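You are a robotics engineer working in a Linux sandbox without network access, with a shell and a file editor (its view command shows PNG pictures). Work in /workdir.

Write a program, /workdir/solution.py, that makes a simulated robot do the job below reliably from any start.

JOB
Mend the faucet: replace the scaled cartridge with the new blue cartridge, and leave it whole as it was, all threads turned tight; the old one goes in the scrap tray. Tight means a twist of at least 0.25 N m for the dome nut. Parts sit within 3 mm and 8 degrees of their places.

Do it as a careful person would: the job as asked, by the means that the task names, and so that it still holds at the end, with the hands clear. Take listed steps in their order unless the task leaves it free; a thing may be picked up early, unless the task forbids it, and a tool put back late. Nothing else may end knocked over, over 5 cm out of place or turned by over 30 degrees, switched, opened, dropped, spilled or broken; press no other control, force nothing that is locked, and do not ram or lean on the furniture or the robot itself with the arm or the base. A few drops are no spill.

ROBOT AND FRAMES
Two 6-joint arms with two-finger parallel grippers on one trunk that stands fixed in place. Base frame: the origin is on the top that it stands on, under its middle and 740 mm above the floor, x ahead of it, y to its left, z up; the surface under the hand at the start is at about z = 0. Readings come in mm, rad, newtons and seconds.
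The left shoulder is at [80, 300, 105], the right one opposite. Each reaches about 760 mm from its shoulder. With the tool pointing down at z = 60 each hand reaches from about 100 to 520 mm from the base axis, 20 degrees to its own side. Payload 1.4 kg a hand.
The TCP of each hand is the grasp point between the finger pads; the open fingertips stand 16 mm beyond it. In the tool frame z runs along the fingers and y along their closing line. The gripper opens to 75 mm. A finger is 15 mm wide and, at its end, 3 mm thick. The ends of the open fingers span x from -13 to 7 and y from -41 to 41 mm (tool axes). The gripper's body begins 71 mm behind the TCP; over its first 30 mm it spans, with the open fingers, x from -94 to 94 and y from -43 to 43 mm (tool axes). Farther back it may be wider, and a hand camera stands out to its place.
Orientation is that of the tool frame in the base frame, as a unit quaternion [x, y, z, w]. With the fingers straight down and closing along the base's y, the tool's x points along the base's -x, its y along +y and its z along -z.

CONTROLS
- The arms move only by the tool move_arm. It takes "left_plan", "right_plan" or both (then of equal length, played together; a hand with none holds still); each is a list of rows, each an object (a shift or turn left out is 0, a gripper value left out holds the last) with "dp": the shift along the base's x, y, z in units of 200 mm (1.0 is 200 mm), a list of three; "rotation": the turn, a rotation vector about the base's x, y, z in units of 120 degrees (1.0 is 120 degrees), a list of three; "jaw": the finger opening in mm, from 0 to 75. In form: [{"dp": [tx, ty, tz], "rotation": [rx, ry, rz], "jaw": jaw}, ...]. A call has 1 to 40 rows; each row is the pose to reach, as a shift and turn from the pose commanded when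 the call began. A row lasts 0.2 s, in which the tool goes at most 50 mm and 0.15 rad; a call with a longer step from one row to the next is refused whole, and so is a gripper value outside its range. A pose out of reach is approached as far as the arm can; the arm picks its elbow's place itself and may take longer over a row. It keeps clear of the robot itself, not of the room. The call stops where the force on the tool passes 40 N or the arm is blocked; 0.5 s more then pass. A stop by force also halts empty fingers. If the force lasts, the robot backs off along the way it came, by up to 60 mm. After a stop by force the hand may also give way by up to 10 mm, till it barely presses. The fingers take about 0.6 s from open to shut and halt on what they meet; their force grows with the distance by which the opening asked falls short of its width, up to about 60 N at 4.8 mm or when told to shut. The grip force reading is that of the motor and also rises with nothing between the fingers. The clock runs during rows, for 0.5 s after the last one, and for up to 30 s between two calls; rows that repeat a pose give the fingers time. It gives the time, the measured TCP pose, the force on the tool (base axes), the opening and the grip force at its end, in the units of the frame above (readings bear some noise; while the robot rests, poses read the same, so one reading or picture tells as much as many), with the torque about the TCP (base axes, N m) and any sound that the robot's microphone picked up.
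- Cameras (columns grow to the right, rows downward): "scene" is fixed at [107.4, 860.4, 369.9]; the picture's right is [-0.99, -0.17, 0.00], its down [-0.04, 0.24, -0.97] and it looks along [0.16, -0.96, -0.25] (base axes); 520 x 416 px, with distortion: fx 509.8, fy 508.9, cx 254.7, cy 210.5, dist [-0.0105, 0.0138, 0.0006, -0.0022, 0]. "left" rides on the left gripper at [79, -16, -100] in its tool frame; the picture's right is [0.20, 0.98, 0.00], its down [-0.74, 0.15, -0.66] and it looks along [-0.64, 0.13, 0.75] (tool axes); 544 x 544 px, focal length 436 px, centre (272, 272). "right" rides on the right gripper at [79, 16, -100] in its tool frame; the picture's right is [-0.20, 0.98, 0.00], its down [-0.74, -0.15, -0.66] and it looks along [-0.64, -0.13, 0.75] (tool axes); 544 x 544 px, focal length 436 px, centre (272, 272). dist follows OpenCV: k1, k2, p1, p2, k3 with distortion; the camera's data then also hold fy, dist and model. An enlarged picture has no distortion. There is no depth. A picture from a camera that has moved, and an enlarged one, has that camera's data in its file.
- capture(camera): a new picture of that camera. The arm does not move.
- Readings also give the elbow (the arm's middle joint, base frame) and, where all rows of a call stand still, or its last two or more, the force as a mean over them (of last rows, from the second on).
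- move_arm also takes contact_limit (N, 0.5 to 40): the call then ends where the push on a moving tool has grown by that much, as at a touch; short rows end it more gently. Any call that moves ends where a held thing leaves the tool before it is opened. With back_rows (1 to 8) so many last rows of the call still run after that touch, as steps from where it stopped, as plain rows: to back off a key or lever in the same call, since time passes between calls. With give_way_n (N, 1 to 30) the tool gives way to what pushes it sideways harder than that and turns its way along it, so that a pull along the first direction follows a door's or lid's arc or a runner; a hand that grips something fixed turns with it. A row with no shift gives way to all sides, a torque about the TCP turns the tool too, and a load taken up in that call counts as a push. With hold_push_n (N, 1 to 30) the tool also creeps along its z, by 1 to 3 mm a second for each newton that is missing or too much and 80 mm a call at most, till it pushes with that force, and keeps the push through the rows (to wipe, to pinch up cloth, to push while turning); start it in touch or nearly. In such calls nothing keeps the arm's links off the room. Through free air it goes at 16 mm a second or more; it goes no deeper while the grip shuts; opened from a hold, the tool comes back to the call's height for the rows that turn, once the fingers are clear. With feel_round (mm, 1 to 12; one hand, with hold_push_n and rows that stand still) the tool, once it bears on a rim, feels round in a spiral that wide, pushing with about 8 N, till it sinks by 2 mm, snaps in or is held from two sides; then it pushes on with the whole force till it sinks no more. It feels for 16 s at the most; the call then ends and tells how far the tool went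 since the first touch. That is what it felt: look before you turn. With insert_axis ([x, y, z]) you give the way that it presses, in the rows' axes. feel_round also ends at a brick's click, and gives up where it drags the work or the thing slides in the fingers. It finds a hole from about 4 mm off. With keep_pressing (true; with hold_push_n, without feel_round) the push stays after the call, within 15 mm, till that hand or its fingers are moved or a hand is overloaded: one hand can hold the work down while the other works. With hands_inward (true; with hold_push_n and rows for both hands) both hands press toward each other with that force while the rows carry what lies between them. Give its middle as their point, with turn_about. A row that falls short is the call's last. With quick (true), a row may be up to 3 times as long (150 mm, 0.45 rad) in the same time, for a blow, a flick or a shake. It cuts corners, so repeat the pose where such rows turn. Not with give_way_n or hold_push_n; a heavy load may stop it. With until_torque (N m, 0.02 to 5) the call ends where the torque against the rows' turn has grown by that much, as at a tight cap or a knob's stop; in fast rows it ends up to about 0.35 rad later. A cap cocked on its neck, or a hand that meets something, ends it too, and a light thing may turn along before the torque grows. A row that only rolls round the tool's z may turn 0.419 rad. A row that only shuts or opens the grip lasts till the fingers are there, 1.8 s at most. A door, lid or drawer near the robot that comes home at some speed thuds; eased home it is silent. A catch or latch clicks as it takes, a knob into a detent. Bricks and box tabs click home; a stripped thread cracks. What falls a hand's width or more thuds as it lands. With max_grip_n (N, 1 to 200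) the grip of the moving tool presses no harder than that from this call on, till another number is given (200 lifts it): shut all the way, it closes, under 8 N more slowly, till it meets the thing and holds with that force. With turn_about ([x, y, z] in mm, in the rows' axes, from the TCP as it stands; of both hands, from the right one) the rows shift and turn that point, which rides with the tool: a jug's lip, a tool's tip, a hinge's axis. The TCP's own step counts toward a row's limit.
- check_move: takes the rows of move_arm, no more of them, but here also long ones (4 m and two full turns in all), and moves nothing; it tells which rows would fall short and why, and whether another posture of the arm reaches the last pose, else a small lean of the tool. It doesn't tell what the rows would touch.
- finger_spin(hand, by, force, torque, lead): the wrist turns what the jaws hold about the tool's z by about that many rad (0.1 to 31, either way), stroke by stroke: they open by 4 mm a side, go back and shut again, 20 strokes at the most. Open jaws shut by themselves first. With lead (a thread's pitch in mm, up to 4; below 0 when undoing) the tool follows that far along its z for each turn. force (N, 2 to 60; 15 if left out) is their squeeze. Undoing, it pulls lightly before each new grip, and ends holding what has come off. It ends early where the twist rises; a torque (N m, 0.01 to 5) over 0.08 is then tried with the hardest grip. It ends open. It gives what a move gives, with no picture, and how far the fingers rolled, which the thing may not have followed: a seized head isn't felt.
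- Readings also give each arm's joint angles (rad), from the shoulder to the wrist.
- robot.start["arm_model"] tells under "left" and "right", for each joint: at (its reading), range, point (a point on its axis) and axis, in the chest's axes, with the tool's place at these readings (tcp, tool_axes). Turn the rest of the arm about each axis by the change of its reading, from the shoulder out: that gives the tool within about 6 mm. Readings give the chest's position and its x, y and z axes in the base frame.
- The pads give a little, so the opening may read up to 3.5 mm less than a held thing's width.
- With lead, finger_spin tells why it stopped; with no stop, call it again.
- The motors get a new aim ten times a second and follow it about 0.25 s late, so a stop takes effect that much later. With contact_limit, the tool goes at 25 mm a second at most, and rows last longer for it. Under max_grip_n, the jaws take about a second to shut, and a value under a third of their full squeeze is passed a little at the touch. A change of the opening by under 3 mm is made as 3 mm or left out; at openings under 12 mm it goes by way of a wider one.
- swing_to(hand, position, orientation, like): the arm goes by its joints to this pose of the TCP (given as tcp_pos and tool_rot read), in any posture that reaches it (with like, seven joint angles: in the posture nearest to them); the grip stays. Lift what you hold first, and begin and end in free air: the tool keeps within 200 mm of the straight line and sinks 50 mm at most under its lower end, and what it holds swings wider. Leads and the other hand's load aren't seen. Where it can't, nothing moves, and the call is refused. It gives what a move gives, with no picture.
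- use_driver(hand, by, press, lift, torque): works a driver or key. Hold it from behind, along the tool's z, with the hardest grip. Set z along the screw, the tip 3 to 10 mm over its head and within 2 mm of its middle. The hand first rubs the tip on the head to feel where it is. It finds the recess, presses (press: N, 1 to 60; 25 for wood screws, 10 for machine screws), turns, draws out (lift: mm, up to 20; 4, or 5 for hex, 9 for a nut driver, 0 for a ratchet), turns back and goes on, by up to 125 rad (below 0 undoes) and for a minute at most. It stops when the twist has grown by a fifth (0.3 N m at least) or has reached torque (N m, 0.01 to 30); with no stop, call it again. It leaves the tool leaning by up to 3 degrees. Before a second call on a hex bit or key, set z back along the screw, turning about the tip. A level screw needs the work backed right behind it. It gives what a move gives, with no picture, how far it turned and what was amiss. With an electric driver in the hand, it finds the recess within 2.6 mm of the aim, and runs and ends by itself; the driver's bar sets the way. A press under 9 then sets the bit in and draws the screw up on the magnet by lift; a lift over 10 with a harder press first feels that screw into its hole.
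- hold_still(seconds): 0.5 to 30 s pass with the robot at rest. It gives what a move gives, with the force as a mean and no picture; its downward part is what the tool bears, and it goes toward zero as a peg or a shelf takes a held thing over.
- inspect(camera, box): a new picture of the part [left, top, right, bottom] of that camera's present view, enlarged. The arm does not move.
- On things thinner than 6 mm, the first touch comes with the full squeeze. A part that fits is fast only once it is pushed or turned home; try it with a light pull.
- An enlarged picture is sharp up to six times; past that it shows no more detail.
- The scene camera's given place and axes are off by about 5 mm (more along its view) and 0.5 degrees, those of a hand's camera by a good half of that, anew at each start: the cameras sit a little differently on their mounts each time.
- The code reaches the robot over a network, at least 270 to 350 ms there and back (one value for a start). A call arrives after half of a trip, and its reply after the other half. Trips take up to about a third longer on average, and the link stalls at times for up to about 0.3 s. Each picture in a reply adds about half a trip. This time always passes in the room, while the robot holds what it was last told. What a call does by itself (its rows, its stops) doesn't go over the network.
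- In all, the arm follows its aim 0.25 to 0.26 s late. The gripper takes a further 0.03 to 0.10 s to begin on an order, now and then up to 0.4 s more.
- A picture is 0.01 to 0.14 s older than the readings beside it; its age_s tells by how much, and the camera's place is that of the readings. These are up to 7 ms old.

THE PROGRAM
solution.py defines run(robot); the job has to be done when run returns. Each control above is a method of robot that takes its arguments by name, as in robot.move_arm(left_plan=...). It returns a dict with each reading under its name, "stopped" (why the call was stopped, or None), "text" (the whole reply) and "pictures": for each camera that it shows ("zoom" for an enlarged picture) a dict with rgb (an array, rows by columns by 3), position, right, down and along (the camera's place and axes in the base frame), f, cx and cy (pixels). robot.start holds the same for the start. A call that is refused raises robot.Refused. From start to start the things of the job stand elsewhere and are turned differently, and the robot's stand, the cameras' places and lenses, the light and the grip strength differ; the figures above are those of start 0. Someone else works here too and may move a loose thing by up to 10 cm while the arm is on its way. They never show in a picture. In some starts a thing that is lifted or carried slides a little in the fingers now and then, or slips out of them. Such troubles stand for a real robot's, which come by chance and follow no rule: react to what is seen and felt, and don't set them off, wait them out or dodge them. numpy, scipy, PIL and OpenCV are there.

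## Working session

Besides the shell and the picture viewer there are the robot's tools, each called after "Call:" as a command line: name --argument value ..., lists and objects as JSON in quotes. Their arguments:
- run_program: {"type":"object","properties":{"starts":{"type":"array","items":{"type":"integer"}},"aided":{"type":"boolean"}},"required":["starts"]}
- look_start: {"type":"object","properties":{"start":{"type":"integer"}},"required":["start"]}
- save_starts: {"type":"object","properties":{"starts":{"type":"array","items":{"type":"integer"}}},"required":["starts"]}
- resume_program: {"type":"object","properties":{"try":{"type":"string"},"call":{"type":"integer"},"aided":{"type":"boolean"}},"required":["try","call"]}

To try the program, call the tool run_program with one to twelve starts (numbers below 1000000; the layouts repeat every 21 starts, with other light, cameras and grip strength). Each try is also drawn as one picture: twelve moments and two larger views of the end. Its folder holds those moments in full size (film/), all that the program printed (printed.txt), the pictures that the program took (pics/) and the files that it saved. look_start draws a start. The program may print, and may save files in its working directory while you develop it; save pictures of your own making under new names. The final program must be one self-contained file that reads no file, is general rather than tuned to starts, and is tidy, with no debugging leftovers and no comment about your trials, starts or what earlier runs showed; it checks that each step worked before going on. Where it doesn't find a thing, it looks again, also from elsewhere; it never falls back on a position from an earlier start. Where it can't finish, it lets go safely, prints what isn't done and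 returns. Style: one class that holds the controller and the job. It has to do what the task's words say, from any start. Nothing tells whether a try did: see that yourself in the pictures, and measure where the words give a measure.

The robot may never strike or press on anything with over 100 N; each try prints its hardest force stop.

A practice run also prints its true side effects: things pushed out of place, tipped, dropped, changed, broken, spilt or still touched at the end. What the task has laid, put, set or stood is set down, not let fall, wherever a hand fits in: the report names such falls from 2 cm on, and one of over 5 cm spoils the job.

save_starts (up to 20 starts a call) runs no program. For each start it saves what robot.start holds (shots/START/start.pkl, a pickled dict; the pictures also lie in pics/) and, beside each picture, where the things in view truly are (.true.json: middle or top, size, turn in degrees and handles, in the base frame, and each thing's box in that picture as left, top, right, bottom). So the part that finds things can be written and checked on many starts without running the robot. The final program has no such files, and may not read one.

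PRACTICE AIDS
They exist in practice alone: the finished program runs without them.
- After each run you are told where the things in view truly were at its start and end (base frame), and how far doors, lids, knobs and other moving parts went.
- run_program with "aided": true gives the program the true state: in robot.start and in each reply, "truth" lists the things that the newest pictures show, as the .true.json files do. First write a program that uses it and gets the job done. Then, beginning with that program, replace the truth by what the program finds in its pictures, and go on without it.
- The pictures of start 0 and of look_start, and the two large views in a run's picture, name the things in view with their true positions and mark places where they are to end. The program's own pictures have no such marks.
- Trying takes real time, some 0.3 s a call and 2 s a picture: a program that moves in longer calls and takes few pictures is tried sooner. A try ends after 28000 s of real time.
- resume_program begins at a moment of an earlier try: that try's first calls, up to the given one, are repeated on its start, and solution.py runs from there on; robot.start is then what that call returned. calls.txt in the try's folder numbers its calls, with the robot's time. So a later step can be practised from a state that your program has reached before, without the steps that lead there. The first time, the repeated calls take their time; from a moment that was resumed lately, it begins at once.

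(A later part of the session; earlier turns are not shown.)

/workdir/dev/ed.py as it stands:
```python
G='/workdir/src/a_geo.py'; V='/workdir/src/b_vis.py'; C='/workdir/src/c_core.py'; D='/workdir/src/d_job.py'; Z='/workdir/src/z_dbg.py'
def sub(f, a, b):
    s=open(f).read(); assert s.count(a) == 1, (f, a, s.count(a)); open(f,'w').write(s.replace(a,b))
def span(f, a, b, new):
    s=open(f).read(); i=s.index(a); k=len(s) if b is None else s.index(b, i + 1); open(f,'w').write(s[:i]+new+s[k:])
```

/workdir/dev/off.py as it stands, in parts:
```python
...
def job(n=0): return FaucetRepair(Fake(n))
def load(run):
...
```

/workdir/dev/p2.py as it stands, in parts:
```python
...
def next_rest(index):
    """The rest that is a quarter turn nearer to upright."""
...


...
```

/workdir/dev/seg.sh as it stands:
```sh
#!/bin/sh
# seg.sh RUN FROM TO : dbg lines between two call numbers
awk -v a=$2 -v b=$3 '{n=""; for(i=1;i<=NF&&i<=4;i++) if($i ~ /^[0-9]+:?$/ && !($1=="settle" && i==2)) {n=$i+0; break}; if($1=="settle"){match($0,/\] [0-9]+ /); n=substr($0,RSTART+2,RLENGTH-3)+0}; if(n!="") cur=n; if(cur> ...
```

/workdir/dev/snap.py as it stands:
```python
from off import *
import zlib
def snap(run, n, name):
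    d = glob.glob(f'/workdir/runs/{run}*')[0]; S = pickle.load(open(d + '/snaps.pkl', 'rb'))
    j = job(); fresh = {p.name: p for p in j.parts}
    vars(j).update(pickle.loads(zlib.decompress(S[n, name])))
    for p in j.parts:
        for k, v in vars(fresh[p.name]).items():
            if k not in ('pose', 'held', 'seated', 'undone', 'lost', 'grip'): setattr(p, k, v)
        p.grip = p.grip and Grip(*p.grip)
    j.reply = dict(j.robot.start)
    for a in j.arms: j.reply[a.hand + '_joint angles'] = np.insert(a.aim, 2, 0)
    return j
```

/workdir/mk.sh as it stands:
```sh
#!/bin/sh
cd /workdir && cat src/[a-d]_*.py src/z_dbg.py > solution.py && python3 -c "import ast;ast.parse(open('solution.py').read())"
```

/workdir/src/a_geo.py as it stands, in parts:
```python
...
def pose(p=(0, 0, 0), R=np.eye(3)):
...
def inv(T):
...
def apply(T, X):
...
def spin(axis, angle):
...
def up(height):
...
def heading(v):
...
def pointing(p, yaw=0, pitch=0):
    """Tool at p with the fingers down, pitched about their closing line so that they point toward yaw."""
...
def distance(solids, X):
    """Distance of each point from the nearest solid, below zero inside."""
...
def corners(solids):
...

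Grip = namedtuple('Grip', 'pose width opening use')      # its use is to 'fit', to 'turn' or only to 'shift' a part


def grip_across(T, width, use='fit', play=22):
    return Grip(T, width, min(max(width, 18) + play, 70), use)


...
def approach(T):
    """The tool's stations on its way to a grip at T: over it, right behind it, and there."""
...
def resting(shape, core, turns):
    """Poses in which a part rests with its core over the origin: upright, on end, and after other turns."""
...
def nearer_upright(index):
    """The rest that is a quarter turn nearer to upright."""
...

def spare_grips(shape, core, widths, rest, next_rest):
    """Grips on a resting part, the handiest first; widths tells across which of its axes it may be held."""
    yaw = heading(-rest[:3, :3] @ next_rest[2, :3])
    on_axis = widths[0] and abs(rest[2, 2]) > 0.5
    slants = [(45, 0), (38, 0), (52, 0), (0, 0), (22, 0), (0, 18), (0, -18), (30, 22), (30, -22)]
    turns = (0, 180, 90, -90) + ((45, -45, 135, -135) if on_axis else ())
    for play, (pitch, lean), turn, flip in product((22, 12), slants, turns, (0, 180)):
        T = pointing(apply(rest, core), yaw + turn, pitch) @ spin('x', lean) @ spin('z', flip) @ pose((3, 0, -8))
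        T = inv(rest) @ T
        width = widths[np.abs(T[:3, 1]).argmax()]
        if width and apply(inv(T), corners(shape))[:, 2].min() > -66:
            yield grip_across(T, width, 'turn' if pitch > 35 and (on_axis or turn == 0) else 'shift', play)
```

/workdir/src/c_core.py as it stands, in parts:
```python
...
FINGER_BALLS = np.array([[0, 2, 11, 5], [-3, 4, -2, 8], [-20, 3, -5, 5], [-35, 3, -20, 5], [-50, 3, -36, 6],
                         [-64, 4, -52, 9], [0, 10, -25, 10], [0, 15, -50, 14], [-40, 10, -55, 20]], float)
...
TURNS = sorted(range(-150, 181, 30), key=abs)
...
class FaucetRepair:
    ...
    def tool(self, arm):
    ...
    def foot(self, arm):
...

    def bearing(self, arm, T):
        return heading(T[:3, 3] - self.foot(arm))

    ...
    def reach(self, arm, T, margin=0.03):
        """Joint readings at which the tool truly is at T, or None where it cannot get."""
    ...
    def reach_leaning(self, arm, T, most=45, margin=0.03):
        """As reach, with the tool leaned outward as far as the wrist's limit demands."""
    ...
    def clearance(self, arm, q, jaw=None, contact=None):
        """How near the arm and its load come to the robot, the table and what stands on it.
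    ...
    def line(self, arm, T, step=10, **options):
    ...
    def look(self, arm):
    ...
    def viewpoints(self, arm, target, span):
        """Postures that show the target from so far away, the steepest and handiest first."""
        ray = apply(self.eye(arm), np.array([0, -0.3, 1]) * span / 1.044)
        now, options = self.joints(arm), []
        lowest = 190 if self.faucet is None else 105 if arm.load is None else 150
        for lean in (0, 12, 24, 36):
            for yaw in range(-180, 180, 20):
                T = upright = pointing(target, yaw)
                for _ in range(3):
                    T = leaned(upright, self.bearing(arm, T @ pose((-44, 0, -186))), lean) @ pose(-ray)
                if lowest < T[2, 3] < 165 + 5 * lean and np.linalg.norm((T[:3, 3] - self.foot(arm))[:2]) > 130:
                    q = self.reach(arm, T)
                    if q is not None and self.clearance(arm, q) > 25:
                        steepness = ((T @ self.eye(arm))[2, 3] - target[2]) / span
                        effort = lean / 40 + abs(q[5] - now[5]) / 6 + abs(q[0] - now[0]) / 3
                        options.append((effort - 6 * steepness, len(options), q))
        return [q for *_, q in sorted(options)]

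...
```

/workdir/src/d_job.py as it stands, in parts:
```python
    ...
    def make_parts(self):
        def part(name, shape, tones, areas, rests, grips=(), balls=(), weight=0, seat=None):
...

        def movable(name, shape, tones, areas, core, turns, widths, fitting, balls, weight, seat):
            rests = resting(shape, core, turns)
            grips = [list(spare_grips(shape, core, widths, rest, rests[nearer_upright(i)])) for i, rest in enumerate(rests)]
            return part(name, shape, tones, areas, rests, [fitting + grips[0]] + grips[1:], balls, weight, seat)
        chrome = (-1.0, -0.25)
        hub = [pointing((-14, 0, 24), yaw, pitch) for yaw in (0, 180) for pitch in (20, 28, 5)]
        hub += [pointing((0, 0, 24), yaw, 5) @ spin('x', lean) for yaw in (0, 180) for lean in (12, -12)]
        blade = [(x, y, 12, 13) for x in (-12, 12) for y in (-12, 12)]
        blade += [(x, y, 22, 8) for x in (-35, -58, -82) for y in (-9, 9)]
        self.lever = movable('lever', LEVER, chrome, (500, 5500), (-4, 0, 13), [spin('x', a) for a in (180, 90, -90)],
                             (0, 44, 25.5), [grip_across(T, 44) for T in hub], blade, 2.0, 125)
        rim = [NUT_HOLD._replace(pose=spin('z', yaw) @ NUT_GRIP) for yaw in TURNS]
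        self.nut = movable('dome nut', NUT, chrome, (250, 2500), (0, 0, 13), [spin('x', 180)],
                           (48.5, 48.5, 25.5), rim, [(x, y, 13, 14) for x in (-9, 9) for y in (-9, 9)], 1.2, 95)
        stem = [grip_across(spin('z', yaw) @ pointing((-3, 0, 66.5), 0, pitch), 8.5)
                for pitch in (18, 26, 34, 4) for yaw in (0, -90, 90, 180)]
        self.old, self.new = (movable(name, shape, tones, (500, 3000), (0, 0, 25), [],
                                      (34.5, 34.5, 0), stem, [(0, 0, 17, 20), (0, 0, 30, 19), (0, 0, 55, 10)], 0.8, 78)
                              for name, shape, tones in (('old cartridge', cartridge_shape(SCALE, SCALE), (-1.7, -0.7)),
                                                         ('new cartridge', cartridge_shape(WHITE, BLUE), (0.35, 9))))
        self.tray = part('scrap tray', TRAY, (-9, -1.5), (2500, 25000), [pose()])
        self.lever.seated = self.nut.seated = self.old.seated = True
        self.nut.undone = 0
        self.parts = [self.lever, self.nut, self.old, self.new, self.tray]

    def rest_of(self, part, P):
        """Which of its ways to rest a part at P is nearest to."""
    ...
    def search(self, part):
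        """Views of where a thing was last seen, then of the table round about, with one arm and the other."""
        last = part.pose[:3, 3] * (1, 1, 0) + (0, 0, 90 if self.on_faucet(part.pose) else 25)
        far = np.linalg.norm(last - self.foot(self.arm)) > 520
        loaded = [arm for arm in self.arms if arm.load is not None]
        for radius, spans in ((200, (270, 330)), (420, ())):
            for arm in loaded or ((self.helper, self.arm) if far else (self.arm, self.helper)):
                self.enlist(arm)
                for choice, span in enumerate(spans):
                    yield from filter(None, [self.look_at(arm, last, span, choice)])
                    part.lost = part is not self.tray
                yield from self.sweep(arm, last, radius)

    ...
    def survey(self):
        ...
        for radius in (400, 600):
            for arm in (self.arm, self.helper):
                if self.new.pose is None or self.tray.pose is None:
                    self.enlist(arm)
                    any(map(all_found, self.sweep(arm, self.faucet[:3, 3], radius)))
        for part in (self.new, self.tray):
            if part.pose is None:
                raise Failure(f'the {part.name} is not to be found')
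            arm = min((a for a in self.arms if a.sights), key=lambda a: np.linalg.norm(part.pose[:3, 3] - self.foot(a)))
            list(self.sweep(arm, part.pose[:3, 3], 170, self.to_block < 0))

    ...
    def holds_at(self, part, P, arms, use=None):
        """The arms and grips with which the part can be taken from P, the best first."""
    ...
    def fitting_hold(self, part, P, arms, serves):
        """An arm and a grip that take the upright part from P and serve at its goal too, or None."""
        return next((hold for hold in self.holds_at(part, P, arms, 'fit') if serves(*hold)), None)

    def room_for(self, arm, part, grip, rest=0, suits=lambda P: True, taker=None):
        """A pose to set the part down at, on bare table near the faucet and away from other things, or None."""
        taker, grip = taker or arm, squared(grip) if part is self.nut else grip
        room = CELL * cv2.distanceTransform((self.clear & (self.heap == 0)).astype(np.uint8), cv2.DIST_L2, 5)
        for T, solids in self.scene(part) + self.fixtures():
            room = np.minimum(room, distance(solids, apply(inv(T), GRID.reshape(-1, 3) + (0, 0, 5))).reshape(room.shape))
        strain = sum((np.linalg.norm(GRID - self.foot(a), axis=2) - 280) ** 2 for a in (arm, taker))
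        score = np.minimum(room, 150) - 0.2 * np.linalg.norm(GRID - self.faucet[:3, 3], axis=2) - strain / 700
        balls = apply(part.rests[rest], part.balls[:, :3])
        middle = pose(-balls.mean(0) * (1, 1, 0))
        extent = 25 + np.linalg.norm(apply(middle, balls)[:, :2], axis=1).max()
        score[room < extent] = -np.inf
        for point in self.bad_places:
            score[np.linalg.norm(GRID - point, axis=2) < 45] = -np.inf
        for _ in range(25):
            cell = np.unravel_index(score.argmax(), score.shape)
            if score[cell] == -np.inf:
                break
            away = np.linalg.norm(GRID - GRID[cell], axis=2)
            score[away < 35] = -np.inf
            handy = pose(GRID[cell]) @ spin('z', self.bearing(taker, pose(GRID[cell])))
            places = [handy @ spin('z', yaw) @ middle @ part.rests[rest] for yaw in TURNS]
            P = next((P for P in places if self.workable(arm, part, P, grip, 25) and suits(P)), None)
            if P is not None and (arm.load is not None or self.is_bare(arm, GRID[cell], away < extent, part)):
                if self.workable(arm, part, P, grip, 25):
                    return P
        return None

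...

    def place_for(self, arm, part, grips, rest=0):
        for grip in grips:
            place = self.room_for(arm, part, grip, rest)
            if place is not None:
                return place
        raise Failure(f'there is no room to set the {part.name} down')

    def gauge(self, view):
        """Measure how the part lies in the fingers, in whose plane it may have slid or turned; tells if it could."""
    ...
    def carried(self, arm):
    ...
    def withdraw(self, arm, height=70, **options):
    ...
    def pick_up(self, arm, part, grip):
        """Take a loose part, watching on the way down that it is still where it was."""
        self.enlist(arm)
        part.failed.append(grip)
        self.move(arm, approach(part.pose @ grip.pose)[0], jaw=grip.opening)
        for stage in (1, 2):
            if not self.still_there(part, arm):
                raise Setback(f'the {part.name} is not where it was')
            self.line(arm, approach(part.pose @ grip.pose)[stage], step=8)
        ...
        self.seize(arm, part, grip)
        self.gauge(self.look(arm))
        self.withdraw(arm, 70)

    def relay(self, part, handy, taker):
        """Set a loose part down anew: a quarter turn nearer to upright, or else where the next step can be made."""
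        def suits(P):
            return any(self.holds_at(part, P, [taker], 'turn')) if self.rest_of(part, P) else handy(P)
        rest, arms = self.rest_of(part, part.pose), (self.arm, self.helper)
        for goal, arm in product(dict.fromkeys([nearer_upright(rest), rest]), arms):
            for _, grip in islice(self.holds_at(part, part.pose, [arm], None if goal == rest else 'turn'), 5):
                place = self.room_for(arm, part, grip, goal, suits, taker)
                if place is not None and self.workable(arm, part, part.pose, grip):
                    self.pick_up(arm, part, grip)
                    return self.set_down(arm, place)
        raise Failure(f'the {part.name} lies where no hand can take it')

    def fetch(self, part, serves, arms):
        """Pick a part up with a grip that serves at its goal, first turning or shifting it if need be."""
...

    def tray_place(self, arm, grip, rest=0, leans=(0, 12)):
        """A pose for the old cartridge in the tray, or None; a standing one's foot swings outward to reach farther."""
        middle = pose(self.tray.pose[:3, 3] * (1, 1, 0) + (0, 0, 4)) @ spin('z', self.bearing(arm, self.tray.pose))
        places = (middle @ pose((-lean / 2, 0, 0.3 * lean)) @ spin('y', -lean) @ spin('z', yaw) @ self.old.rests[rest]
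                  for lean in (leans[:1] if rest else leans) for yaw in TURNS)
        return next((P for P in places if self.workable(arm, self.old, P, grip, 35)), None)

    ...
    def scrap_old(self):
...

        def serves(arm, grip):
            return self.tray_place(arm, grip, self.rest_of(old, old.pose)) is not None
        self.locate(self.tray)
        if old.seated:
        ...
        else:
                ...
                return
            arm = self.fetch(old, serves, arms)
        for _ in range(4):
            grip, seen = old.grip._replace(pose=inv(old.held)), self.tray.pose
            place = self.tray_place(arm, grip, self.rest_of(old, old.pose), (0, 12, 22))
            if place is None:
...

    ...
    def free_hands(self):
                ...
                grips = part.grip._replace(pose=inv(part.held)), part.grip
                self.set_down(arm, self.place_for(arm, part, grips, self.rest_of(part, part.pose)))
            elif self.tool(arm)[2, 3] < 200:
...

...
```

```bash
cd /workdir/dev && python pics.py 048_start37 160 162 && cat > t14.py <<'E'
from snap import *
j = snap('048_start37', 162, 'relay'); p = j.old
print(p.pose, j.tray.pose, j.faucet[:3,3])
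for arm in j.arms:
    print(arm.hand, j.foot(arm), len(arm.sights))
    for g in p.grips[1]:
        above, behind, T = approach(p.pose @ g.pose)
        qs = [j.reach(arm, T, .06), j.reach(arm, up(20) @ T, .04), j.reach_leaning(arm, behind, 30), j.reach_leaning(arm, above)]
        if qs[0] is not None: print(g.use, g.opening, T[:3, 2].round(2), T[:3,1].round(2), [None if q is None else round(j.clearance(arm, q, g.opening, contact=p)) for q in qs])
E
python t14.py
```

```text
[[ -0.   -0.2  -1.  286.6]
 [  0.   -1.    0.2 -72.2]
 [ -1.    0.    0.   17.5]
 [  0.    0.    0.    1. ]] [[  -0.3   -1.    -0.   292.7]
 [   1.    -0.3    0.  -153.8]
 [  -0.    -0.     1.     2.5]
 [   0.     0.     0.     1. ]] [317.3 100.4   0. ]
left [ 37.9 296.6   0. ] 12
turn 56.5 [ 0.7 -0.1 -0.7] [ 0.2  1.  -0. ] [-7, -4, 11, 28]
turn 56.5 [ 0.6 -0.1 -0.8] [ 0.2  1.  -0. ] [-8, -4, 12, 39]
turn 56.5 [ 0.8 -0.1 -0.6] [ 0.2  1.  -0. ] [-7, -4, 10, 22]
shift 56.5 [ 0. -0. -1.] [ 0.2  1.  -0. ] [-9, -3, 17, 65]
shift 56.5 [-0.  0. -1.] [0.2 1.  0. ] [-9, -3, 17, 65]
shift 56.5 [ 0.4 -0.1 -0.9] [ 0.2  1.  -0. ] [-9, -3, 15, 59]
shift 56.5 [-0.1 -0.3 -0.9] [ 0.2  0.9 -0.3] [-4, 7, 27, 67]
shift 56.5 [-0.1 -0.3 -0.9] [ 0.2  0.9 -0.3] [-4, 7, 27, 67]
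shift 56.5 [ 0.4 -0.5 -0.8] [ 0.4  0.9 -0.3] [-2, 7, 27, 64]
shift 56.5 [ 0.5  0.3 -0.8] [-0.   0.9  0.3] [-7, -5, 1, 45]
shift 56.5 [ 0.5  0.3 -0.8] [ 0.  -0.9 -0.3] [-7, -6, 3, 43]
turn 46.5 [ 0.7 -0.1 -0.7] [ 0.2  1.  -0. ] [-3, -1, 14, 28]
turn 46.5 [ 0.6 -0.1 -0.8] [ 0.2  1.  -0. ] [-3, -1, 15, 39]
turn 46.5 [ 0.8 -0.1 -0.6] [ 0.2  1.  -0. ] [-2, -1, 10, 22]
shift 46.5 [ 0. -0. -1.] [ 0.2  1.  -0. ] [-6, 1, 18, 65]
shift 46.5 [-0.  0. -1.] [0.2 1.  0. ] [-6, 1, 18, 65]
shift 46.5 [ 0.4 -0.1 -0.9] [ 0.2  1.  -0. ] [-4, 0, 17, 60]
shift 46.5 [-0.1 -0.3 -0.9] [ 0.2  0.9 -0.3] [-1, 7, 28, 67]
shift 46.5 [-0.1 -0.3 -0.9] [ 0.2  0.9 -0.3] [-1, 7, 28, 67]
shift 46.5 [ 0.4 -0.5 -0.8] [ 0.4  0.9 -0.3] [2, 7, 27, 64]
shift 46.5 [ 0.5  0.3 -0.8] [-0.   0.9  0.3] [-8, -3, 2, 46]
shift 46.5 [ 0.5  0.3 -0.8] [ 0.  -0.9 -0.3] [-8, -3, 3, 46]
right [  69.8 -299.2    0. ] 5
turn 56.5 [ 0.7 -0.1 -0.7] [ 0.2  1.  -0. ] [-7, -4, 11, 28]
turn 56.5 [ 0.7 -0.1 -0.7] [-0.2 -1.   0. ] [-14, -2, 2, 34]
turn 56.5 [ 0.6 -0.1 -0.8] [ 0.2  1.  -0. ] [-8, -4, 12, 39]
turn 56.5 [ 0.6 -0.1 -0.8] [-0.2 -1.   0. ] [-8, 0, 13, 54]
shift 56.5 [-0.6  0.1 -0.8] [0.2 1.  0. ] [-13, -1, 10, 35]
turn 56.5 [ 0.8 -0.1 -0.6] [ 0.2  1.  -0. ] [-7, -4, 10, 22]
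turn 56.5 [ 0.8 -0.1 -0.6] [-0.2 -1.   0. ] [-26, -14, -22, 3]
shift 56.5 [ 0. -0. -1.] [ 0.2  1.  -0. ] [-9, -3, 17, 62]
shift 56.5 [ 0. -0. -1.] [-0.2 -1.   0. ] [-9, -3, 17, 62]
shift 56.5 [-0.  0. -1.] [-0.2 -1.   0. ] [-9, -3, 17, 62]
shift 56.5 [-0.  0. -1.] [0.2 1.  0. ] [-9, -3, 17, 62]
shift 56.5 [ 0.4 -0.1 -0.9] [ 0.2  1.  -0. ] [-9, -4, 15, 59]
shift 56.5 [ 0.4 -0.1 -0.9] [-0.2 -1.   0. ] [-9, -1, 16, 61]
shift 56.5 [-0.4  0.1 -0.9] [0.2 1.  0. ] [-7, -1, 16, 51]
shift 56.5 [-0.1 -0.3 -0.9] [ 0.2  0.9 -0.3] [-4, 7, 27, 68]
shift 56.5 [-0.1 -0.3 -0.9] [-0.2 -0.9  0.3] [-6, 7, 26, 68]
shift 56.5 [ 0.1  0.3 -0.9] [0.2 0.9 0.3] [-18, -6, 3, 30]
shift 56.5 [ 0.1  0.3 -0.9] [0.2 0.9 0.3] [-18, -6, 3, 30]
shift 56.5 [-0.1 -0.3 -0.9] [-0.2 -0.9  0.3] [-6, 7, 26, 68]
shift 56.5 [-0.1 -0.3 -0.9] [ 0.2  0.9 -0.3] [-4, 7, 27, 68]
shift 56.5 [ 0.4 -0.5 -0.8] [ 0.4  0.9 -0.3] [-2, 7, 27, 63]
shift 56.5 [ 0.4 -0.5 -0.8] [-0.4 -0.9  0.3] [-5, 9, 11, 33]
shift 56.5 [-0.4  0.5 -0.8] [0.4 0.9 0.3] [-45, -33, -19, 8]
shift 56.5 [ 0.5  0.3 -0.8] [-0.   0.9  0.3] [-7, -5, -1, 43]
shift 56.5 [ 0.5  0.3 -0.8] [ 0.  -0.9 -0.3] [-7, -6, 3, 42]
turn 46.5 [ 0.7 -0.1 -0.7] [ 0.2  1.  -0. ] [-3, -1, 14, 28]
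turn 46.5 [ 0.7 -0.1 -0.7] [-0.2 -1.   0. ] [-14, -2, 2, 34]
turn 46.5 [ 0.6 -0.1 -0.8] [ 0.2  1.  -0. ] [-3, -1, 15, 39]
turn 46.5 [ 0.6 -0.1 -0.8] [-0.2 -1.   0. ] [-7, 0, 16, 54]
shift 46.5 [-0.6  0.1 -0.8] [0.2 1.  0. ] [-13, -1, 9, 35]
turn 46.5 [ 0.8 -0.1 -0.6] [ 0.2  1.  -0. ] [-2, -1, 10, 22]
turn 46.5 [ 0.8 -0.1 -0.6] [-0.2 -1.   0. ] [-26, -14, -22, 3]
shift 46.5 [ 0. -0. -1.] [ 0.2  1.  -0. ] [-6, 1, 18, 63]
shift 46.5 [ 0. -0. -1.] [-0.2 -1.   0. ] [-6, -2, 18, 62]
shift 46.5 [-0.  0. -1.] [-0.2 -1.   0. ] [-6, -2, 18, 62]
shift 46.5 [-0.  0. -1.] [0.2 1.  0. ] [-6, 1, 18, 63]
shift 46.5 [ 0.4 -0.1 -0.9] [ 0.2  1.  -0. ] [-4, 0, 17, 60]
shift 46.5 [ 0.4 -0.1 -0.9] [-0.2 -1.   0. ] [-4, -1, 18, 61]
shift 46.5 [-0.4  0.1 -0.9] [0.2 1.  0. ] [-8, 2, 16, 51]
shift 46.5 [-0.1 -0.3 -0.9] [ 0.2  0.9 -0.3] [-1, 7, 28, 68]
shift 46.5 [-0.1 -0.3 -0.9] [-0.2 -0.9  0.3] [-2, 6, 27, 67]
shift 46.5 [ 0.1  0.3 -0.9] [0.2 0.9 0.3] [-18, -6, 3, 30]
shift 46.5 [ 0.1  0.3 -0.9] [0.2 0.9 0.3] [-18, -6, 3, 30]
shift 46.5 [-0.1 -0.3 -0.9] [-0.2 -0.9  0.3] [-2, 6, 27, 67]
shift 46.5 [-0.1 -0.3 -0.9] [ 0.2  0.9 -0.3] [-1, 7, 28, 68]
shift 46.5 [ 0.4 -0.5 -0.8] [ 0.4  0.9 -0.3] [2, 7, 27, 63]
shift 46.5 [ 0.4 -0.5 -0.8] [-0.4 -0.9  0.3] [-5, 9, 11, 33]
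shift 46.5 [-0.4  0.5 -0.8] [0.4 0.9 0.3] [-45, -33, -14, 13]
shift 46.5 [ 0.5  0.3 -0.8] [-0.   0.9  0.3] [-8, -3, 0, 44]
shift 46.5 [ 0.5  0.3 -0.8] [ 0.  -0.9 -0.3] [-8, -3, 3, 45]
```

View /tmp/p.png

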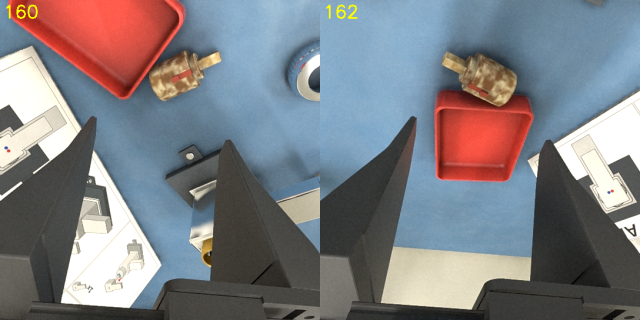

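```bash
cd /workdir/dev && cat > e.py <<'E'
from ed import *
sub(D, """        def movable(name, shape, tones, areas, core, turns, widths, fitting, balls, weight, seat):
            rests = resting(shape, core, turns)
            grips = [list(spare_grips(shape, core, widths, rest, rests[nearer_upright(i)])) for i, rest in enumerate(rests)]
""", """        def movable(name, shape, tones, areas, turns, handles, fitting, balls, weight, seat):
            rests = resting(shape, handles[0].core, turns)
            grips = [[grip for handle in handles for grip in spare_grips(shape, handle, rest, rests[nearer_upright(i)])]
                     for i, rest in enumerate(rests)]
""")
sub(D, """(500, 5500), (-4, 0, 13), [spin('x', a) for a in (180, 90, -90)],
                             (0, 44, 25.5), [grip_across""", """(500, 5500), [spin('x', a) for a in (180, 90, -90)],
                             [Handle((-4, 0, 13), (0, 44, 25.5)), Handle((-42, 0, 22.5), (0, 30, 7))],
                             [grip_across""")
sub(D, """(250, 2500), (0, 0, 13), [spin('x', 180)],
                           (48.5, 48.5, 25.5), rim, [(x""", """(250, 2500), [spin('x', 180)],
                           [Handle((0, 0, 13), (48.5, 48.5, 25.5))], rim,
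                           [(x""")
sub(D, """        self.old, self.new = (movable(name, shape, tones, (500, 3000), (0, 0, 25), [],
                                      (34.5, 34.5, 0), stem, [(0, 0, 17, 20)""", """        handles = [Handle((0, 0, 25), (34.5, 34.5, 0)), Handle((0, 0, 59), (8.5, 8.5, 0))]
        self.old, self.new = (movable(name, shape, tones, (500, 3000), [], handles, stem,
                                      [(0, 0, 17, 20)""")
sub(G, """or only to 'shift' a part
""", """or only to 'shift' a part
Handle = namedtuple('Handle', 'core widths')            # a place to hold, and its width along each axis that may be used
""")
span(G, "def spare_grips", None, '''def spare_grips(shape, handle, rest, next_rest):
    """Grips on a resting part, the handiest first, in which the fingers meet nothing of it but this handle."""
    yaw = heading(-rest[:3, :3] @ next_rest[2, :3])
    on_axis = handle.widths[0] and abs(rest[2, 2]) > 0.5
    slants = [(45, 0), (38, 0), (52, 0), (0, 0), (22, 0), (0, 18), (0, -18), (30, 22), (30, -22)]
    turns = (0, 180, 90, -90) + ((45, -45, 135, -135) if on_axis else ())
    for play, (pitch, lean), turn, flip in product((22, 12), slants, turns, (0, 180)):
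        T = pointing(apply(rest, handle.core), yaw + turn, pitch) @ spin('x', lean) @ spin('z', flip) @ pose((3, 0, -8))
        T = inv(rest) @ T
        width = handle.widths[np.abs(T[:3, 1]).argmax()]
        faces = [(x, side * (width / 2 + 5), z) for x, _, z, _ in FINGER_BALLS for side in (-1, 1)]
        if width and apply(inv(T), corners(shape))[:, 2].min() > -66 and distance(shape, apply(T, faces)).min() > 0:
            yield grip_across(T, width, 'turn' if pitch > 35 and (on_axis or turn == 0) else 'shift', play)


''')
sub(D, """        \"\"\"An arm and a grip that take the upright part from P and serve at its goal too, or None.\"\"\"
        return next((hold for hold in self.holds_at(part, P, arms, 'fit') if serves(*hold)), None)
""", """        \"\"\"An arm and a grip that take the part from P and serve at its goal too, or None.\"\"\"
        holds = self.holds_at(part, P, arms, None if part is self.old else 'fit')
        return next((hold for hold in holds if serves(*hold)), None)
""")
sub(D, """        self.gauge(self.look(arm))
        self.withdraw(arm, 70)

""", """        self.gauge(self.look(arm))
        self.draw_from_under_spout(arm)
        self.withdraw(arm, 70)

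    def draw_from_under_spout(self, arm):
        balls, local = arm.load.balls, inv(self.faucet)
        x, y, z = apply(local @ self.carried(arm), balls[:, :3]).T
        side = np.sign(apply(local @ self.tool(arm), (0, 0, -30))[1])
        under = (x + balls[:, 3] > -124) & (x < -26) & (z < 57)
        if (under & (np.abs(y) < 24 + balls[:, 3])).any():
            self.withdraw(arm, 8)
            shift = self.faucet[:3, 1] * side * (28 + balls[:, 3] - side * y)[under].max()
            self.line(arm, pose(shift) @ self.tool(arm))

""")
E
python e.py; cat > /tmp/t.py <<'E'
import time
from off import *
t=time.time(); j=job(); print(time.time()-t)
for p in j.parts[:4]: print(p.name, [[sum(g.use==u and abs(g.width-w)<3 for g in gs) for w in sorted({g.width for g in gs}) for u in ('turn','shift')] for gs in p.grips])
E
cp /tmp/t.py t15.py; python t15.py; python t14.py | awk '$0 ~ /^left|^right/ || ($2==40 || $2==30)' | head -30
```

```text
1.092576026916504
lever [[12, 54, 8, 56], [0, 48, 0, 16, 12, 44, 8, 12], [12, 46, 12, 56], [12, 40, 8, 28], [12, 40, 8, 28]]
dome nut [[96, 192], [0, 56, 12, 60], [96, 192]]
old cartridge [[96, 192, 96, 192], [12, 48, 12, 60]]
new cartridge [[96, 192, 96, 192], [12, 48, 12, 60]]
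left [ 37.9 296.6   0. ] 12
turn 40 [ 0.7 -0.1 -0.7] [ 0.2  1.  -0. ] [9, 10, -12, -5]
turn 40 [ 0.6 -0.1 -0.8] [ 0.2  1.  -0. ] [13, 18, 1, 9]
turn 40 [ 0.8 -0.1 -0.6] [ 0.2  1.  -0. ] [-2, 8, -23, -11]
shift 40 [ 0. -0. -1.] [ 0.2  1.  -0. ] [8, 18, 28, 68]
shift 40 [-0.  0. -1.] [0.2 1.  0. ] [8, 18, 28, 68]
shift 40 [ 0.4 -0.1 -0.9] [ 0.2  1.  -0. ] [12, 19, 30, 55]
shift 40 [-0.1 -0.3 -0.9] [ 0.2  0.9 -0.3] [10, 21, 38, 67]
shift 40 [-0.1 -0.3 -0.9] [ 0.2  0.9 -0.3] [10, 21, 38, 67]
shift 40 [ 0.4 -0.5 -0.8] [ 0.4  0.9 -0.3] [8, 23, 22, 36]
shift 40 [ 0.5  0.3 -0.8] [-0.   0.9  0.3] [7, 12, 23, 42]
shift 40 [ 0.5  0.3 -0.8] [ 0.  -0.9 -0.3] [8, 12, 20, 37]
turn 30 [ 0.7 -0.1 -0.7] [ 0.2  1.  -0. ] [9, 10, -12, -5]
turn 30 [ 0.6 -0.1 -0.8] [ 0.2  1.  -0. ] [13, 19, 1, 9]
turn 30 [ 0.8 -0.1 -0.6] [ 0.2  1.  -0. ] [-2, 8, -23, -11]
shift 30 [ 0. -0. -1.] [ 0.2  1.  -0. ] [12, 21, 31, 69]
shift 30 [-0.  0. -1.] [0.2 1.  0. ] [12, 21, 31, 69]
shift 30 [ 0.4 -0.1 -0.9] [ 0.2  1.  -0. ] [16, 22, 30, 55]
shift 30 [-0.1 -0.3 -0.9] [ 0.2  0.9 -0.3] [11, 24, 38, 67]
shift 30 [-0.1 -0.3 -0.9] [ 0.2  0.9 -0.3] [11, 24, 38, 67]
shift 30 [ 0.4 -0.5 -0.8] [ 0.4  0.9 -0.3] [10, 25, 22, 36]
shift 30 [ 0.5  0.3 -0.8] [-0.   0.9  0.3] [10, 17, 26, 42]
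shift 30 [ 0.5  0.3 -0.8] [ 0.  -0.9 -0.3] [11, 17, 23, 37]
right [  69.8 -299.2    0. ] 5
turn 40 [ 0.7 -0.1 -0.7] [ 0.2  1.  -0. ] [9, 10, -12, -5]
turn 40 [ 0.7 -0.1 -0.7] [-0.2 -1.   0. ] [-16, -8, -28, 1]
turn 40 [ 0.6 -0.1 -0.8] [ 0.2  1.  -0. ] [13, 18, 1, 9]
turn 40 [ 0.6 -0.1 -0.8] [-0.2 -1.   0. ] [-3, 13, 2, 21]
turn 40 [ 0.8 -0.1 -0.6] [ 0.2  1.  -0. ] [-2, 8, -23, -11]
turn 40 [ 0.8 -0.1 -0.6] [-0.2 -1.   0. ] [-29, -26, -57, -21]
```

```bash
cd /workdir/dev && cat > e.py <<'E'
from ed import *
sub(G, """        faces = [(x, side * (width / 2 + 5), z) for x, _, z, _ in FINGER_BALLS for side in (-1, 1)]
        if width and apply(inv(T), corners(shape))[:, 2].min() > -66 and distance(shape, apply(T, faces)).min() > 0:
""", """        edges = np.vstack([FINGER_SIDES + (0, side * (width / 2 + 4), 0) for side in (-1, 1)])
        if width and apply(inv(T), corners(shape))[:, 2].min() > -66 and distance(shape, apply(T, edges)).min() > 0:
""")
sub(G, """that may be used
""", """that may be used
FINGER_SIDES = np.vstack([np.linspace((-6.7, 0, 14.4), (-50, 0, -34.3), 20), np.linspace((6.5, 0, 16), (6.5, 0, -50), 20)])
""")
E
python e.py; python t15.py; cd .. && ./mk.sh && cat dev/resume.py dev/drop.sh dev/t_drop.py; cat runs/048_start37/calls.txt | sed -n '160,164p' | cut -c1-150
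```

```text
1.2915658950805664
lever [[12, 52, 8, 44], [0, 40, 0, 16, 12, 44, 8, 12], [12, 28, 12, 44], [12, 10, 8, 28], [12, 10, 8, 28]]
dome nut [[96, 192], [0, 40, 12, 60], [96, 192]]
old cartridge [[96, 160, 96, 160], [12, 20, 12, 56]]
new cartridge [[96, 160, 96, 160], [12, 20, 12, 56]]
"""resume.py RUN CALL NAME file_with_trial"""
import sys, glob, pickle, base64, os
run, n, name, f = sys.argv[1:5]
os.system('/workdir/mk.sh')
S = pickle.load(open(glob.glob(f'/workdir/runs/{run}*')[0] + '/snaps.pkl', 'rb'))
code = open(f).read() if os.path.exists(f) else f'def trial(j):\n    {f}\n'
open('/workdir/solution.py', 'a').write(f"\nBLOB = {base64.b64encode(S[int(n), name])!r}\n" + code)
#!/bin/sh
# drop.sh RUN SEED CYCLES "WHICH"
cd /workdir; n=$(grep -m1 "^> insert_new" runs/$1*/dbg.txt | awk '{print $3}')
(echo "SEED=$2; CYCLES=$3; WHICH='${4:-nut lever new}'.split()"; cat dev/t_drop.py) > /tmp/t.py
python dev/resume.py $1 $n insert_new /tmp/t.py; echo $n
def trial(j):
    arm = j.arm; rng = np.random.default_rng(SEED); F = j.faucet
    j.chart(j.look(arm))
    serves = {j.nut.name: lambda _, g: True, j.lever.name: lambda _, g: j.workable(arm, j.lever, F @ up(125), g, 32), j.new.name: lambda _, g: j.workable(arm, j.new, F @ up(78), g, 42)}
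    alive = [getattr(j, n) for n in WHICH]
    for cycle in range(CYCLES):
        for p in list(alive):
            n0 = j.n
            try:
                j.persist(lambda: j.fetch(p, serves[p.name], [arm]))
                if cycle: say('== fetched', p.name, j.n - n0, 'calls')
                if cycle == CYCLES - 1:
                    j.recover(); continue
                for _ in range(3000):
                    c = F[:3, 3] + spin('z', rng.uniform(-180, 180))[:3, 0] * rng.uniform(110, 260) + (0, 0, rng.uniform(90, 170))
                    T = pointing(c, rng.uniform(-180, 180), rng.uniform(35, 100)) @ spin('z', rng.uniform(-180, 180)); q = j.reach(arm, T)
                    if q is not None and j.clearance(arm, q) > 20 and 130 < c[0] < F[0, 3] + 70 and (c[1] - F[1, 3]) * arm.side > -60 and all(np.linalg.norm((o.pose[:3, 3] - c)[:2]) > 130 for o in j.parts if o is not p) and np.linalg.norm((c - F[:3, 3] + (60, 0, 0))[:2]) > 120: break
                try:
                    j.travel(arm, q); p.pose = j.carried(arm); arm.load = None; j.grip(arm, 70); p.lost = True
                except Setback: pass
                j.persist(j.recover)
                t = j.truth[NAMES[p.name]]; say('== dropped', p.name, 'at', c, 'lies', t['centre'], t.get('tilt'), 'rest', j.rest_of(p, p.pose), j.error(p, p.pose))
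            except Failure as e:
                say('== FAILED', p.name, cycle, j.n, repr(e), j.truth[NAMES[p.name]]['centre'], j.truth[NAMES[p.name]].get('tilt')); alive.remove(p); p.lost = False
                try: j.recover()
                except Failure: return
160 439.0 s capture
161 447.3 s move_arm
162 447.6 s capture
163 451.5 s move_arm
164 453.5 s move_arm
```

```bash
cd /workdir && python dev/resume.py 048_start37 162 relay "j.persist(j.scrap_old)"; ls runs | tail -3
```

```text
048_start31
048_start37
048_start42
```

Call:
resume_program --try "048_start37" --call 162 --aided true

```text
start 37: the program ran to its end; ended at 870 s after 167 calls; force stops 0; side effects: none; picture: runs/049_start37/film.png
truly, at the start (base frame, mm): blue cartridge middle [200.0, 150.0, 33.0], turned 148.0 degrees; dome nut middle [315.0, 100.0, 108.0], turned -90.0 degrees; lever handle middle [282.0, 100.0, 138.0], turned -90.0 degrees; scrap top [289.0, -152.0, 4.0], turned -75.0 degrees; scrap tray middle [289.0, -152.0, 15.0], turned -75.0 degrees; leaflet middle [535.0, -11.0, 133.0], turned -110.0 degrees; pen pot middle [710.0, -450.0, 49.0], turned -90.0 degrees; tool box lid middle [699.0, 590.0, 167.0], turned to -0.0 degrees (shut 0.0, open 105.0); tool box middle [700.0, 590.0, 62.0], turned -90.0 degrees
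truly, at the end (base frame, mm): blue cartridge middle [200.0, 150.0, 33.0], turned 148.0 degrees; dome nut middle [159.0, 7.0, 13.0], turned 158.0 degrees; lever handle middle [309.0, 338.0, 14.0], turned -82.0 degrees; scaled cartridge middle [249.0, 499.0, 18.0], turned -136.0 degrees; scrap top [290.0, -156.0, 4.0], turned -76.0 degrees
truly, parts that move: tool box lid turns from 0 (shut) to 105 (open) degrees: -0 at the start, -0 to -0 on the way, -0 at the end
FAILED 329 Failure('the old cartridge cannot be brought into a handy position')
```

```bash
cd /workdir/dev && ./seg.sh 049_start37 160 330 | grep -v "^ spot.*tray" | cut -c1-175 | head -48
```

```text
> scrap_old 162 t=447.6
 spot 166 old cartridge True [(202, 0.93, 1, 0.1, 4286), (202, 0.93, 1, 0.1, 4269)] (([288.3, -70.3, 16.6]), 1, 'err [-2.1 -0.7 -0.8] tilt 90/90')
 spot 168 old cartridge True [(167, 0.88, 1, 0.08, 5257), (161, 0.84, 1, 0.08, 5273)] (([285.7, -71.5, 17.5]), 1, 'err [-4.5 -1. 0. ] tilt 90/90')
 spot 170 old cartridge True [(201, 0.94, 1, 0.1, 4634), (201, 0.94, 1, 0.1, 4640)] (([288. , -70.3, 16.7]), 1, 'err [-2.4 -0.9 -0.4] tilt 89/90')
 spot 172 old cartridge True [(178, 0.93, 1, 0.08, 5187), (175, 0.89, 1, 0.08, 5200)] (([287. , -72.4, 17.5]), 1, 'err [-3.3 -1.9 0. ] tilt 90/90')
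> relay 172 t=486.1 old cartridge
 grip 175 l old cartridge rest 1 shift w8.5 o40 slant 22 to 52 at [287. -72.4 17.5]
> pick_up 175 t=503.0 old cartridge
 there 177 old cartridge True 172 0.93 m0.11 err [-3.9 -2.7 1.1] tilt 88/90
 there 179 old cartridge True 160 0.90 m0.11 err [-4. -2. 1.3] tilt 89/90
 settle 1 [-1.7 -0.2 -0.9] 182 l tool [ -96.5 -162.2 24.7] yaw 167 tilt 157.2 F [-0.1 -0.8 0.5] tz -0.01 w 40.0 g 0.1
 gauge 184 old cartridge False [(19, 0.9)] [0. 0. 0. 0. 0. 0.] err [-4. -1.1 1.2] tilt 89/90
> set_down 185 t=521.9
 gauge 187 old cartridge False [(16, 0.76)] [0. 0. 0. 0. 0. 0.] err [-2.3 3.1 -0. ] tilt 88/89
 go 189 l load [ 4.1 116.8 16.9] yaw -166 tilt 90.0 F [0. 0.7 7.5] tz -0.04 w 8.0 g 50.2 | true [ -4.5 144.4 -14. ] yaw 110 tilt 91 
 spot 195 old cartridge True [(195, 0.96, 1, 0.07, 4730), (195, 0.96, 1, 0.07, 4718)] (([322.2, 213.9, 17.5]), 1, 'err [ 0.8 2.4 -0. ] tilt 90/90')
 spot 197 old cartridge True [(198, 0.95, 1, 0.07, 5136), (198, 0.95, 1, 0.07, 5134)] (([320.8, 214.4, 17.5]), 1, 'err [-0.8 2.9 0. ] tilt 90/90')
> relay 197 t=552.5 old cartridge
 grip 199 l old cartridge rest 1 turn w34.5 o56.5 slant 38 to -58 at [320.8 214.4 17.5]
> pick_up 199 t=591.5 old cartridge
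 there 201 old cartridge True 174 0.96 m0.08 err [-0.9 1.2 0. ] tilt 90/90
 there 203 old cartridge True 151 0.89 m0.09 err [-0.7 1.2 0. ] tilt 90/90
 settle 1 [0.5 1.1 1.5] 206 l tool [ -7.3 143.6 23.4] yaw 110 tilt 142.1 F [-0.4 -0.9 0.7] tz 0.00 w 56.0 g 0.0
 gauge 208 old cartridge True [(71, 0.77)] [ 0.3 0.3 1.4 -0.1 0.1 -0.1] err [ 1.1 1.2 -1.2] tilt 90/90
> set_down 209 t=612.5
 gauge 211 old cartridge True [(62, 0.68), (51, 0.59), (34, 0.36)] [-0.8 0.2 0.7 -0. -0.1 -0. ] err [-1.7 6. -0.3] tilt 89/89
 go 213 l load [-91.6 425.9 17.2] yaw 76 tilt 90.3 F [-0.2 -0.3 3.6] tz 0.04 w 33.6 g 50.5 | true [-63. 395.9 -14. ] yaw -46 tilt 90 
 spot 219 old cartridge True [(191, 0.89, 1, 0.08, 4633), (161, 0.74, 1, 0.11, 4231)] (([232.1, 529.4, 17.7]), 1, 'err [ 3. 5.2 -0.4] tilt 91/90')
 spot 221 old cartridge True [(175, 0.96, 1, 0.07, 5529), (167, 0.87, 1, 0.09, 5245)] (([231.8, 527.1, 17.3]), 1, 'err [ 3.1 3.3 -1.5] tilt 92/90')
> relay 221 t=647.5 old cartridge
 grip 223 l old cartridge rest 1 shift w34.5 o56.5 slant 18 to 173 at [231.8 527.1 17.3]
> pick_up 223 t=655.6 old cartridge
 there 225 old cartridge True 176 0.95 m0.08 err [ 1. 2.6 -1.1] tilt 93/90
 there 227 old cartridge True 171 0.94 m0.08 err [-0.5 2. -0.6] tilt 93/90
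 settle 0 [1.2 1. 0.9] 228 l tool [-70. 412.6 26.1] yaw 134 tilt 160.5 F [ 1.3 -1.1 3. ] tz 0.04 w 56.8 g 0.1
 gauge 230 old cartridge True [(103, 0.92)] [-0.4 0.3 0.6 -0.1 0.7 -0.1] err [-0.1 1.9 -2.1] tilt 94/90
> set_down 231 t=668.5
 gauge 233 old cartridge True [(102, 0.91)] [-0.3 -0. 0. -0.1 0.8 -0.1] err [ 2.2 2.9 -2.2] tilt 91/86
 go 235 l load [-91.1 424.1 17.4] yaw 87 tilt 90.2 F [ 0. -1. 4.4] tz 0.03 w 33.6 g 49.9 | true [-66. 395.9 -12. ] yaw -47 tilt 86 
 spot 241 old cartridge True [(190, 0.98, 1, 0.1, 3467), (189, 0.98, 1, 0.1, 3486)] (([224.8, 525. , 17.5]), 1, 'err [1.1 4.3 0. ] tilt 90/90')
 spot 243 old cartridge True [(179, 0.96, 1, 0.08, 5468), (178, 0.95, 1, 0.08, 5470)] (([227.3, 524.4, 17.5]), 1, 'err [3.7 3.9 0. ] tilt 90/90')
> relay 243 t=688.8 old cartridge
 grip 245 l old cartridge rest 1 turn w34.5 o56.5 slant 38 to 89 at [227.3 524.4 17.5]
> pick_up 245 t=698.3 old cartridge
 there 247 old cartridge True 204 0.89 m0.10 err [-0.8 3.4 0. ] tilt 90/90
 there 249 old cartridge True 218 0.94 m0.09 err [-0.6 3.2 0. ] tilt 90/90
 settle 0 [-0.7 -1.2 0. ] 250 l tool [-75.8 402.3 25.7] yaw 133 tilt 142.1 F [ 1.1 -0.5 0.4] tz 0.04 w 56.8 g 0.1
 gauge 252 old cartridge True [(105, 0.73)] [ 1.4 0.4 -0.1 -0.1 1.3 0.3] err [0.2 4.6 0.2] tilt 91/90
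```

```bash
cd /workdir/dev && cat > e.py <<'E'
from ed import *
sub(G, """Grip = namedtuple('Grip', 'pose width opening use')      # its use is to 'fit', to 'turn' or only to 'shift' a part
Handle = namedtuple('Handle', 'core widths')            # a place to hold, and its width along each axis that may be used
""", """# A grip's use is to 'fit', to 'turn' or only to 'shift' a part; its rest is the way that the part lies for it.
Grip = namedtuple('Grip', 'pose width opening use rest', defaults=[0])
# A place to hold a part by, with its width along each axis that the fingers may close along.
Handle = namedtuple('Handle', 'core widths')
""")
sub(D, """            grips = [[grip for handle in handles for grip in spare_grips(shape, handle, rest, rests[nearer_upright(i)])]
                     for i, rest in enumerate(rests)]
""", """            grips = [[grip for handle in handles for grip in spare_grips(shape, handle, rests, i)]
                     for i in range(len(rests))]
""")
sub(G, "def spare_grips(shape, handle, rest, next_rest):", "def spare_grips(shape, handle, rests, index):")
sub(G, """    yaw = heading(-rest[:3, :3] @ next_rest[2, :3])
""", """    rest = rests[index]
    yaw = heading(-rest[:3, :3] @ rests[nearer_upright(index)][2, :3])
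""")
sub(G, """            yield grip_across(T, width, 'turn' if pitch > 35 and (on_axis or turn == 0) else 'shift', play)
""", """            yield grip_across(T, width, 'turn' if pitch > 35 and (on_axis or turn == 0) else 'shift', play, index)
""")
sub(G, """use='fit', play=22):
    return Grip(T, width, min(max(width, 18) + play, 70), use)""", """use='fit', play=22, rest=0):
    return Grip(T, width, min(max(width, 18) + play, 70), use, rest)""")
sub(D, """            return any(self.holds_at(part, P, [taker], 'turn')) if self.rest_of(part, P) else handy(P)
""", """            return self.rest_of(part, P) and any(self.holds_at(part, P, [taker], 'turn')) or handy(P)
""")
sub(D, """    def tray_place(self, arm, grip, rest=0, leans=(0, 12)):""", """    def tray_place(self, arm, grip, leans=(0, 12)):""")
sub(D, """@ self.old.rests[rest]
                  for lean in (leans[:1] if rest else leans) for yaw in TURNS)""", """@ rest
                  for lean in (leans[:1] if grip.rest else leans) for yaw in TURNS)""")
sub(D, """        middle = pose(self.tray.pose[:3, 3] * (1, 1, 0) + (0, 0, 4))""", """        rest = self.old.rests[grip.rest]
        middle = pose(self.tray.pose[:3, 3] * (1, 1, 0) + (0, 0, 4))""")
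sub(D, "self.tray_place(arm, grip, self.rest_of(old, old.pose)) is not None", "self.tray_place(arm, grip) is not None")
sub(D, "self.tray_place(arm, grip, self.rest_of(old, old.pose), (0, 12, 22))", "self.tray_place(arm, grip, (0, 12, 22))")
sub(D, "arm = self.fetch(old, serves, arms)", "arm = self.fetch(old, serves, sorted(arms, key=lambda a: self.span(a, self.tray.pose)))")
sub(D, "self.place_for(arm, part, grips, self.rest_of(part, part.pose)))", "self.place_for(arm, part, grips))")
sub(D, """    def place_for(self, arm, part, grips, rest=0):
        for grip in grips:
            place = self.room_for(arm, part, grip, rest)""", """    def place_for(self, arm, part, grips):
        for grip in grips:
            place = self.room_for(arm, part, grip, grip.rest)""")
sub(D, "def room_for(self, arm, part, grip, rest=0, suits", "def room_for(self, arm, part, grip, rest, suits")
sub(C, """    def bearing(self, arm, T):
""", """    def distance_to(self, arm, T):
        return np.linalg.norm((T[:3, 3] - self.foot(arm))[:2])

    def bearing(self, arm, T):
""")
sub(D, "self.span(a, self.tray.pose)", "self.distance_to(a, self.tray.pose)")
sub(D, "key=lambda a: np.linalg.norm(part.pose[:3, 3] - self.foot(a)))", "key=lambda a: self.distance_to(a, part.pose))")
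sub(D, "far = np.linalg.norm(last - self.foot(self.arm)) > 520", "far = self.distance_to(self.arm, part.pose) > 520")
sub(C, "np.linalg.norm((T[:3, 3] - self.foot(arm))[:2]) > 130", "self.distance_to(arm, T) > 130")
E
python e.py; cd ..;  python dev/resume.py 048_start37 162 relay "j.persist(j.scrap_old)"; grep -n "Grip" src/z_dbg.py
```

```text
118:    for p in j.parts: p.grip = p.grip and Grip(*(p.grip + ('fit',))[:4])
```

Call:
resume_program --try "048_start37" --call 162 --aided true

```text
start 37: the program ran to its end; ended at 1121 s after 249 calls; force stops 0; side effects: none; picture: runs/050_start37/film.png
truly, at the start (base frame, mm): blue cartridge middle [200.0, 150.0, 33.0], turned 148.0 degrees; dome nut middle [315.0, 100.0, 108.0], turned -90.0 degrees; lever handle middle [282.0, 100.0, 138.0], turned -90.0 degrees; scrap top [289.0, -152.0, 4.0], turned -75.0 degrees; scrap tray middle [289.0, -152.0, 15.0], turned -75.0 degrees; leaflet middle [535.0, -11.0, 133.0], turned -110.0 degrees; pen pot middle [710.0, -450.0, 49.0], turned -90.0 degrees; tool box lid middle [699.0, 590.0, 167.0], turned to -0.0 degrees (shut 0.0, open 105.0); tool box middle [700.0, 590.0, 62.0], turned -90.0 degrees
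truly, at the end (base frame, mm): blue cartridge middle [200.0, 150.0, 33.0], turned 148.0 degrees; dome nut middle [159.0, 7.0, 13.0], turned 158.0 degrees; lever handle middle [309.0, 338.0, 14.0], turned -82.0 degrees; scaled cartridge middle [292.0, -159.0, 37.0], turned 122.0 degrees; scrap top [292.0, -157.0, 4.0], turned -75.0 degrees; scrap tray middle [292.0, -157.0, 15.0], turned -75.0 degrees; leaflet middle [535.0, -11.0, 133.0], turned -110.0 degrees
truly, parts that move: tool box lid turns from 0 (shut) to 105 (open) degrees: -0 at the start, -0 to -0 on the way, -0 at the end
END 411 1120.0
```

```bash
cd /workdir/dev && sed -i "s/Grip(\*(p.grip + ('fit',))\[:4\])/Grip(*p.grip)/" ../src/z_dbg.py; ./seg.sh 050_start37 160 420 | grep "^ grip\|^X\|^> \| ! " | grep -v "set_down\|pick_up"| cut -c1-135 | head -48
```

```text
> scrap_old 162 t=447.6
> relay 172 t=485.9 old cartridge
 grip 174 l old cartridge rest 1 shift w8.5 o40 slant 22 to 51 at [287.7 -72.3 17.5]
> relay 198 t=545.6 old cartridge
 grip 200 l old cartridge rest 1 turn w34.5 o56.5 slant 38 to 23 at [280.1 -43.7 17.5]
> relay 222 t=605.1 old cartridge
 grip 224 l old cartridge rest 1 shift w34.5 o56.5 slant 10 to -80 at [280.2 -39.6 15.9]
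> relay 247 t=666.0 old cartridge
 grip 249 l old cartridge rest 1 turn w34.5 o56.5 slant 38 to 23 at [277.1 -41.4 17.5]
> relay 271 t=723.9 old cartridge
 grip 273 l old cartridge rest 1 shift w34.5 o56.5 slant 8 to -73 at [277.4 -42.3 16.4]
> relay 296 t=786.4 old cartridge
 grip 298 l old cartridge rest 1 turn w34.5 o56.5 slant 38 to 22 at [276.6 -38.7 17.5]
 ! 311 ['stopped in row 5 (left hand): the held thing left the tool; the commanded pose is now the measured one'] [(0.0, 38.2), (0.0, 3
> recover 311 t=821.6
> scrap_old 322 t=864.7
> relay 332 t=906.6 old cartridge
 grip 334 l old cartridge rest 1 turn w34.5 o56.5 slant 45 to 2 at [224.9 -73.5 17.5]
> relay 358 t=974.3 old cartridge
 grip 360 l old cartridge rest 1 turn w8.5 o40 slant 38 to 92 at [265.7 1.7 17.5]
 grip 382 r old cartridge rest 0 fit w8.5 o40 slant 18 to 35 at [ 114.4 -101.7 0.8]
```

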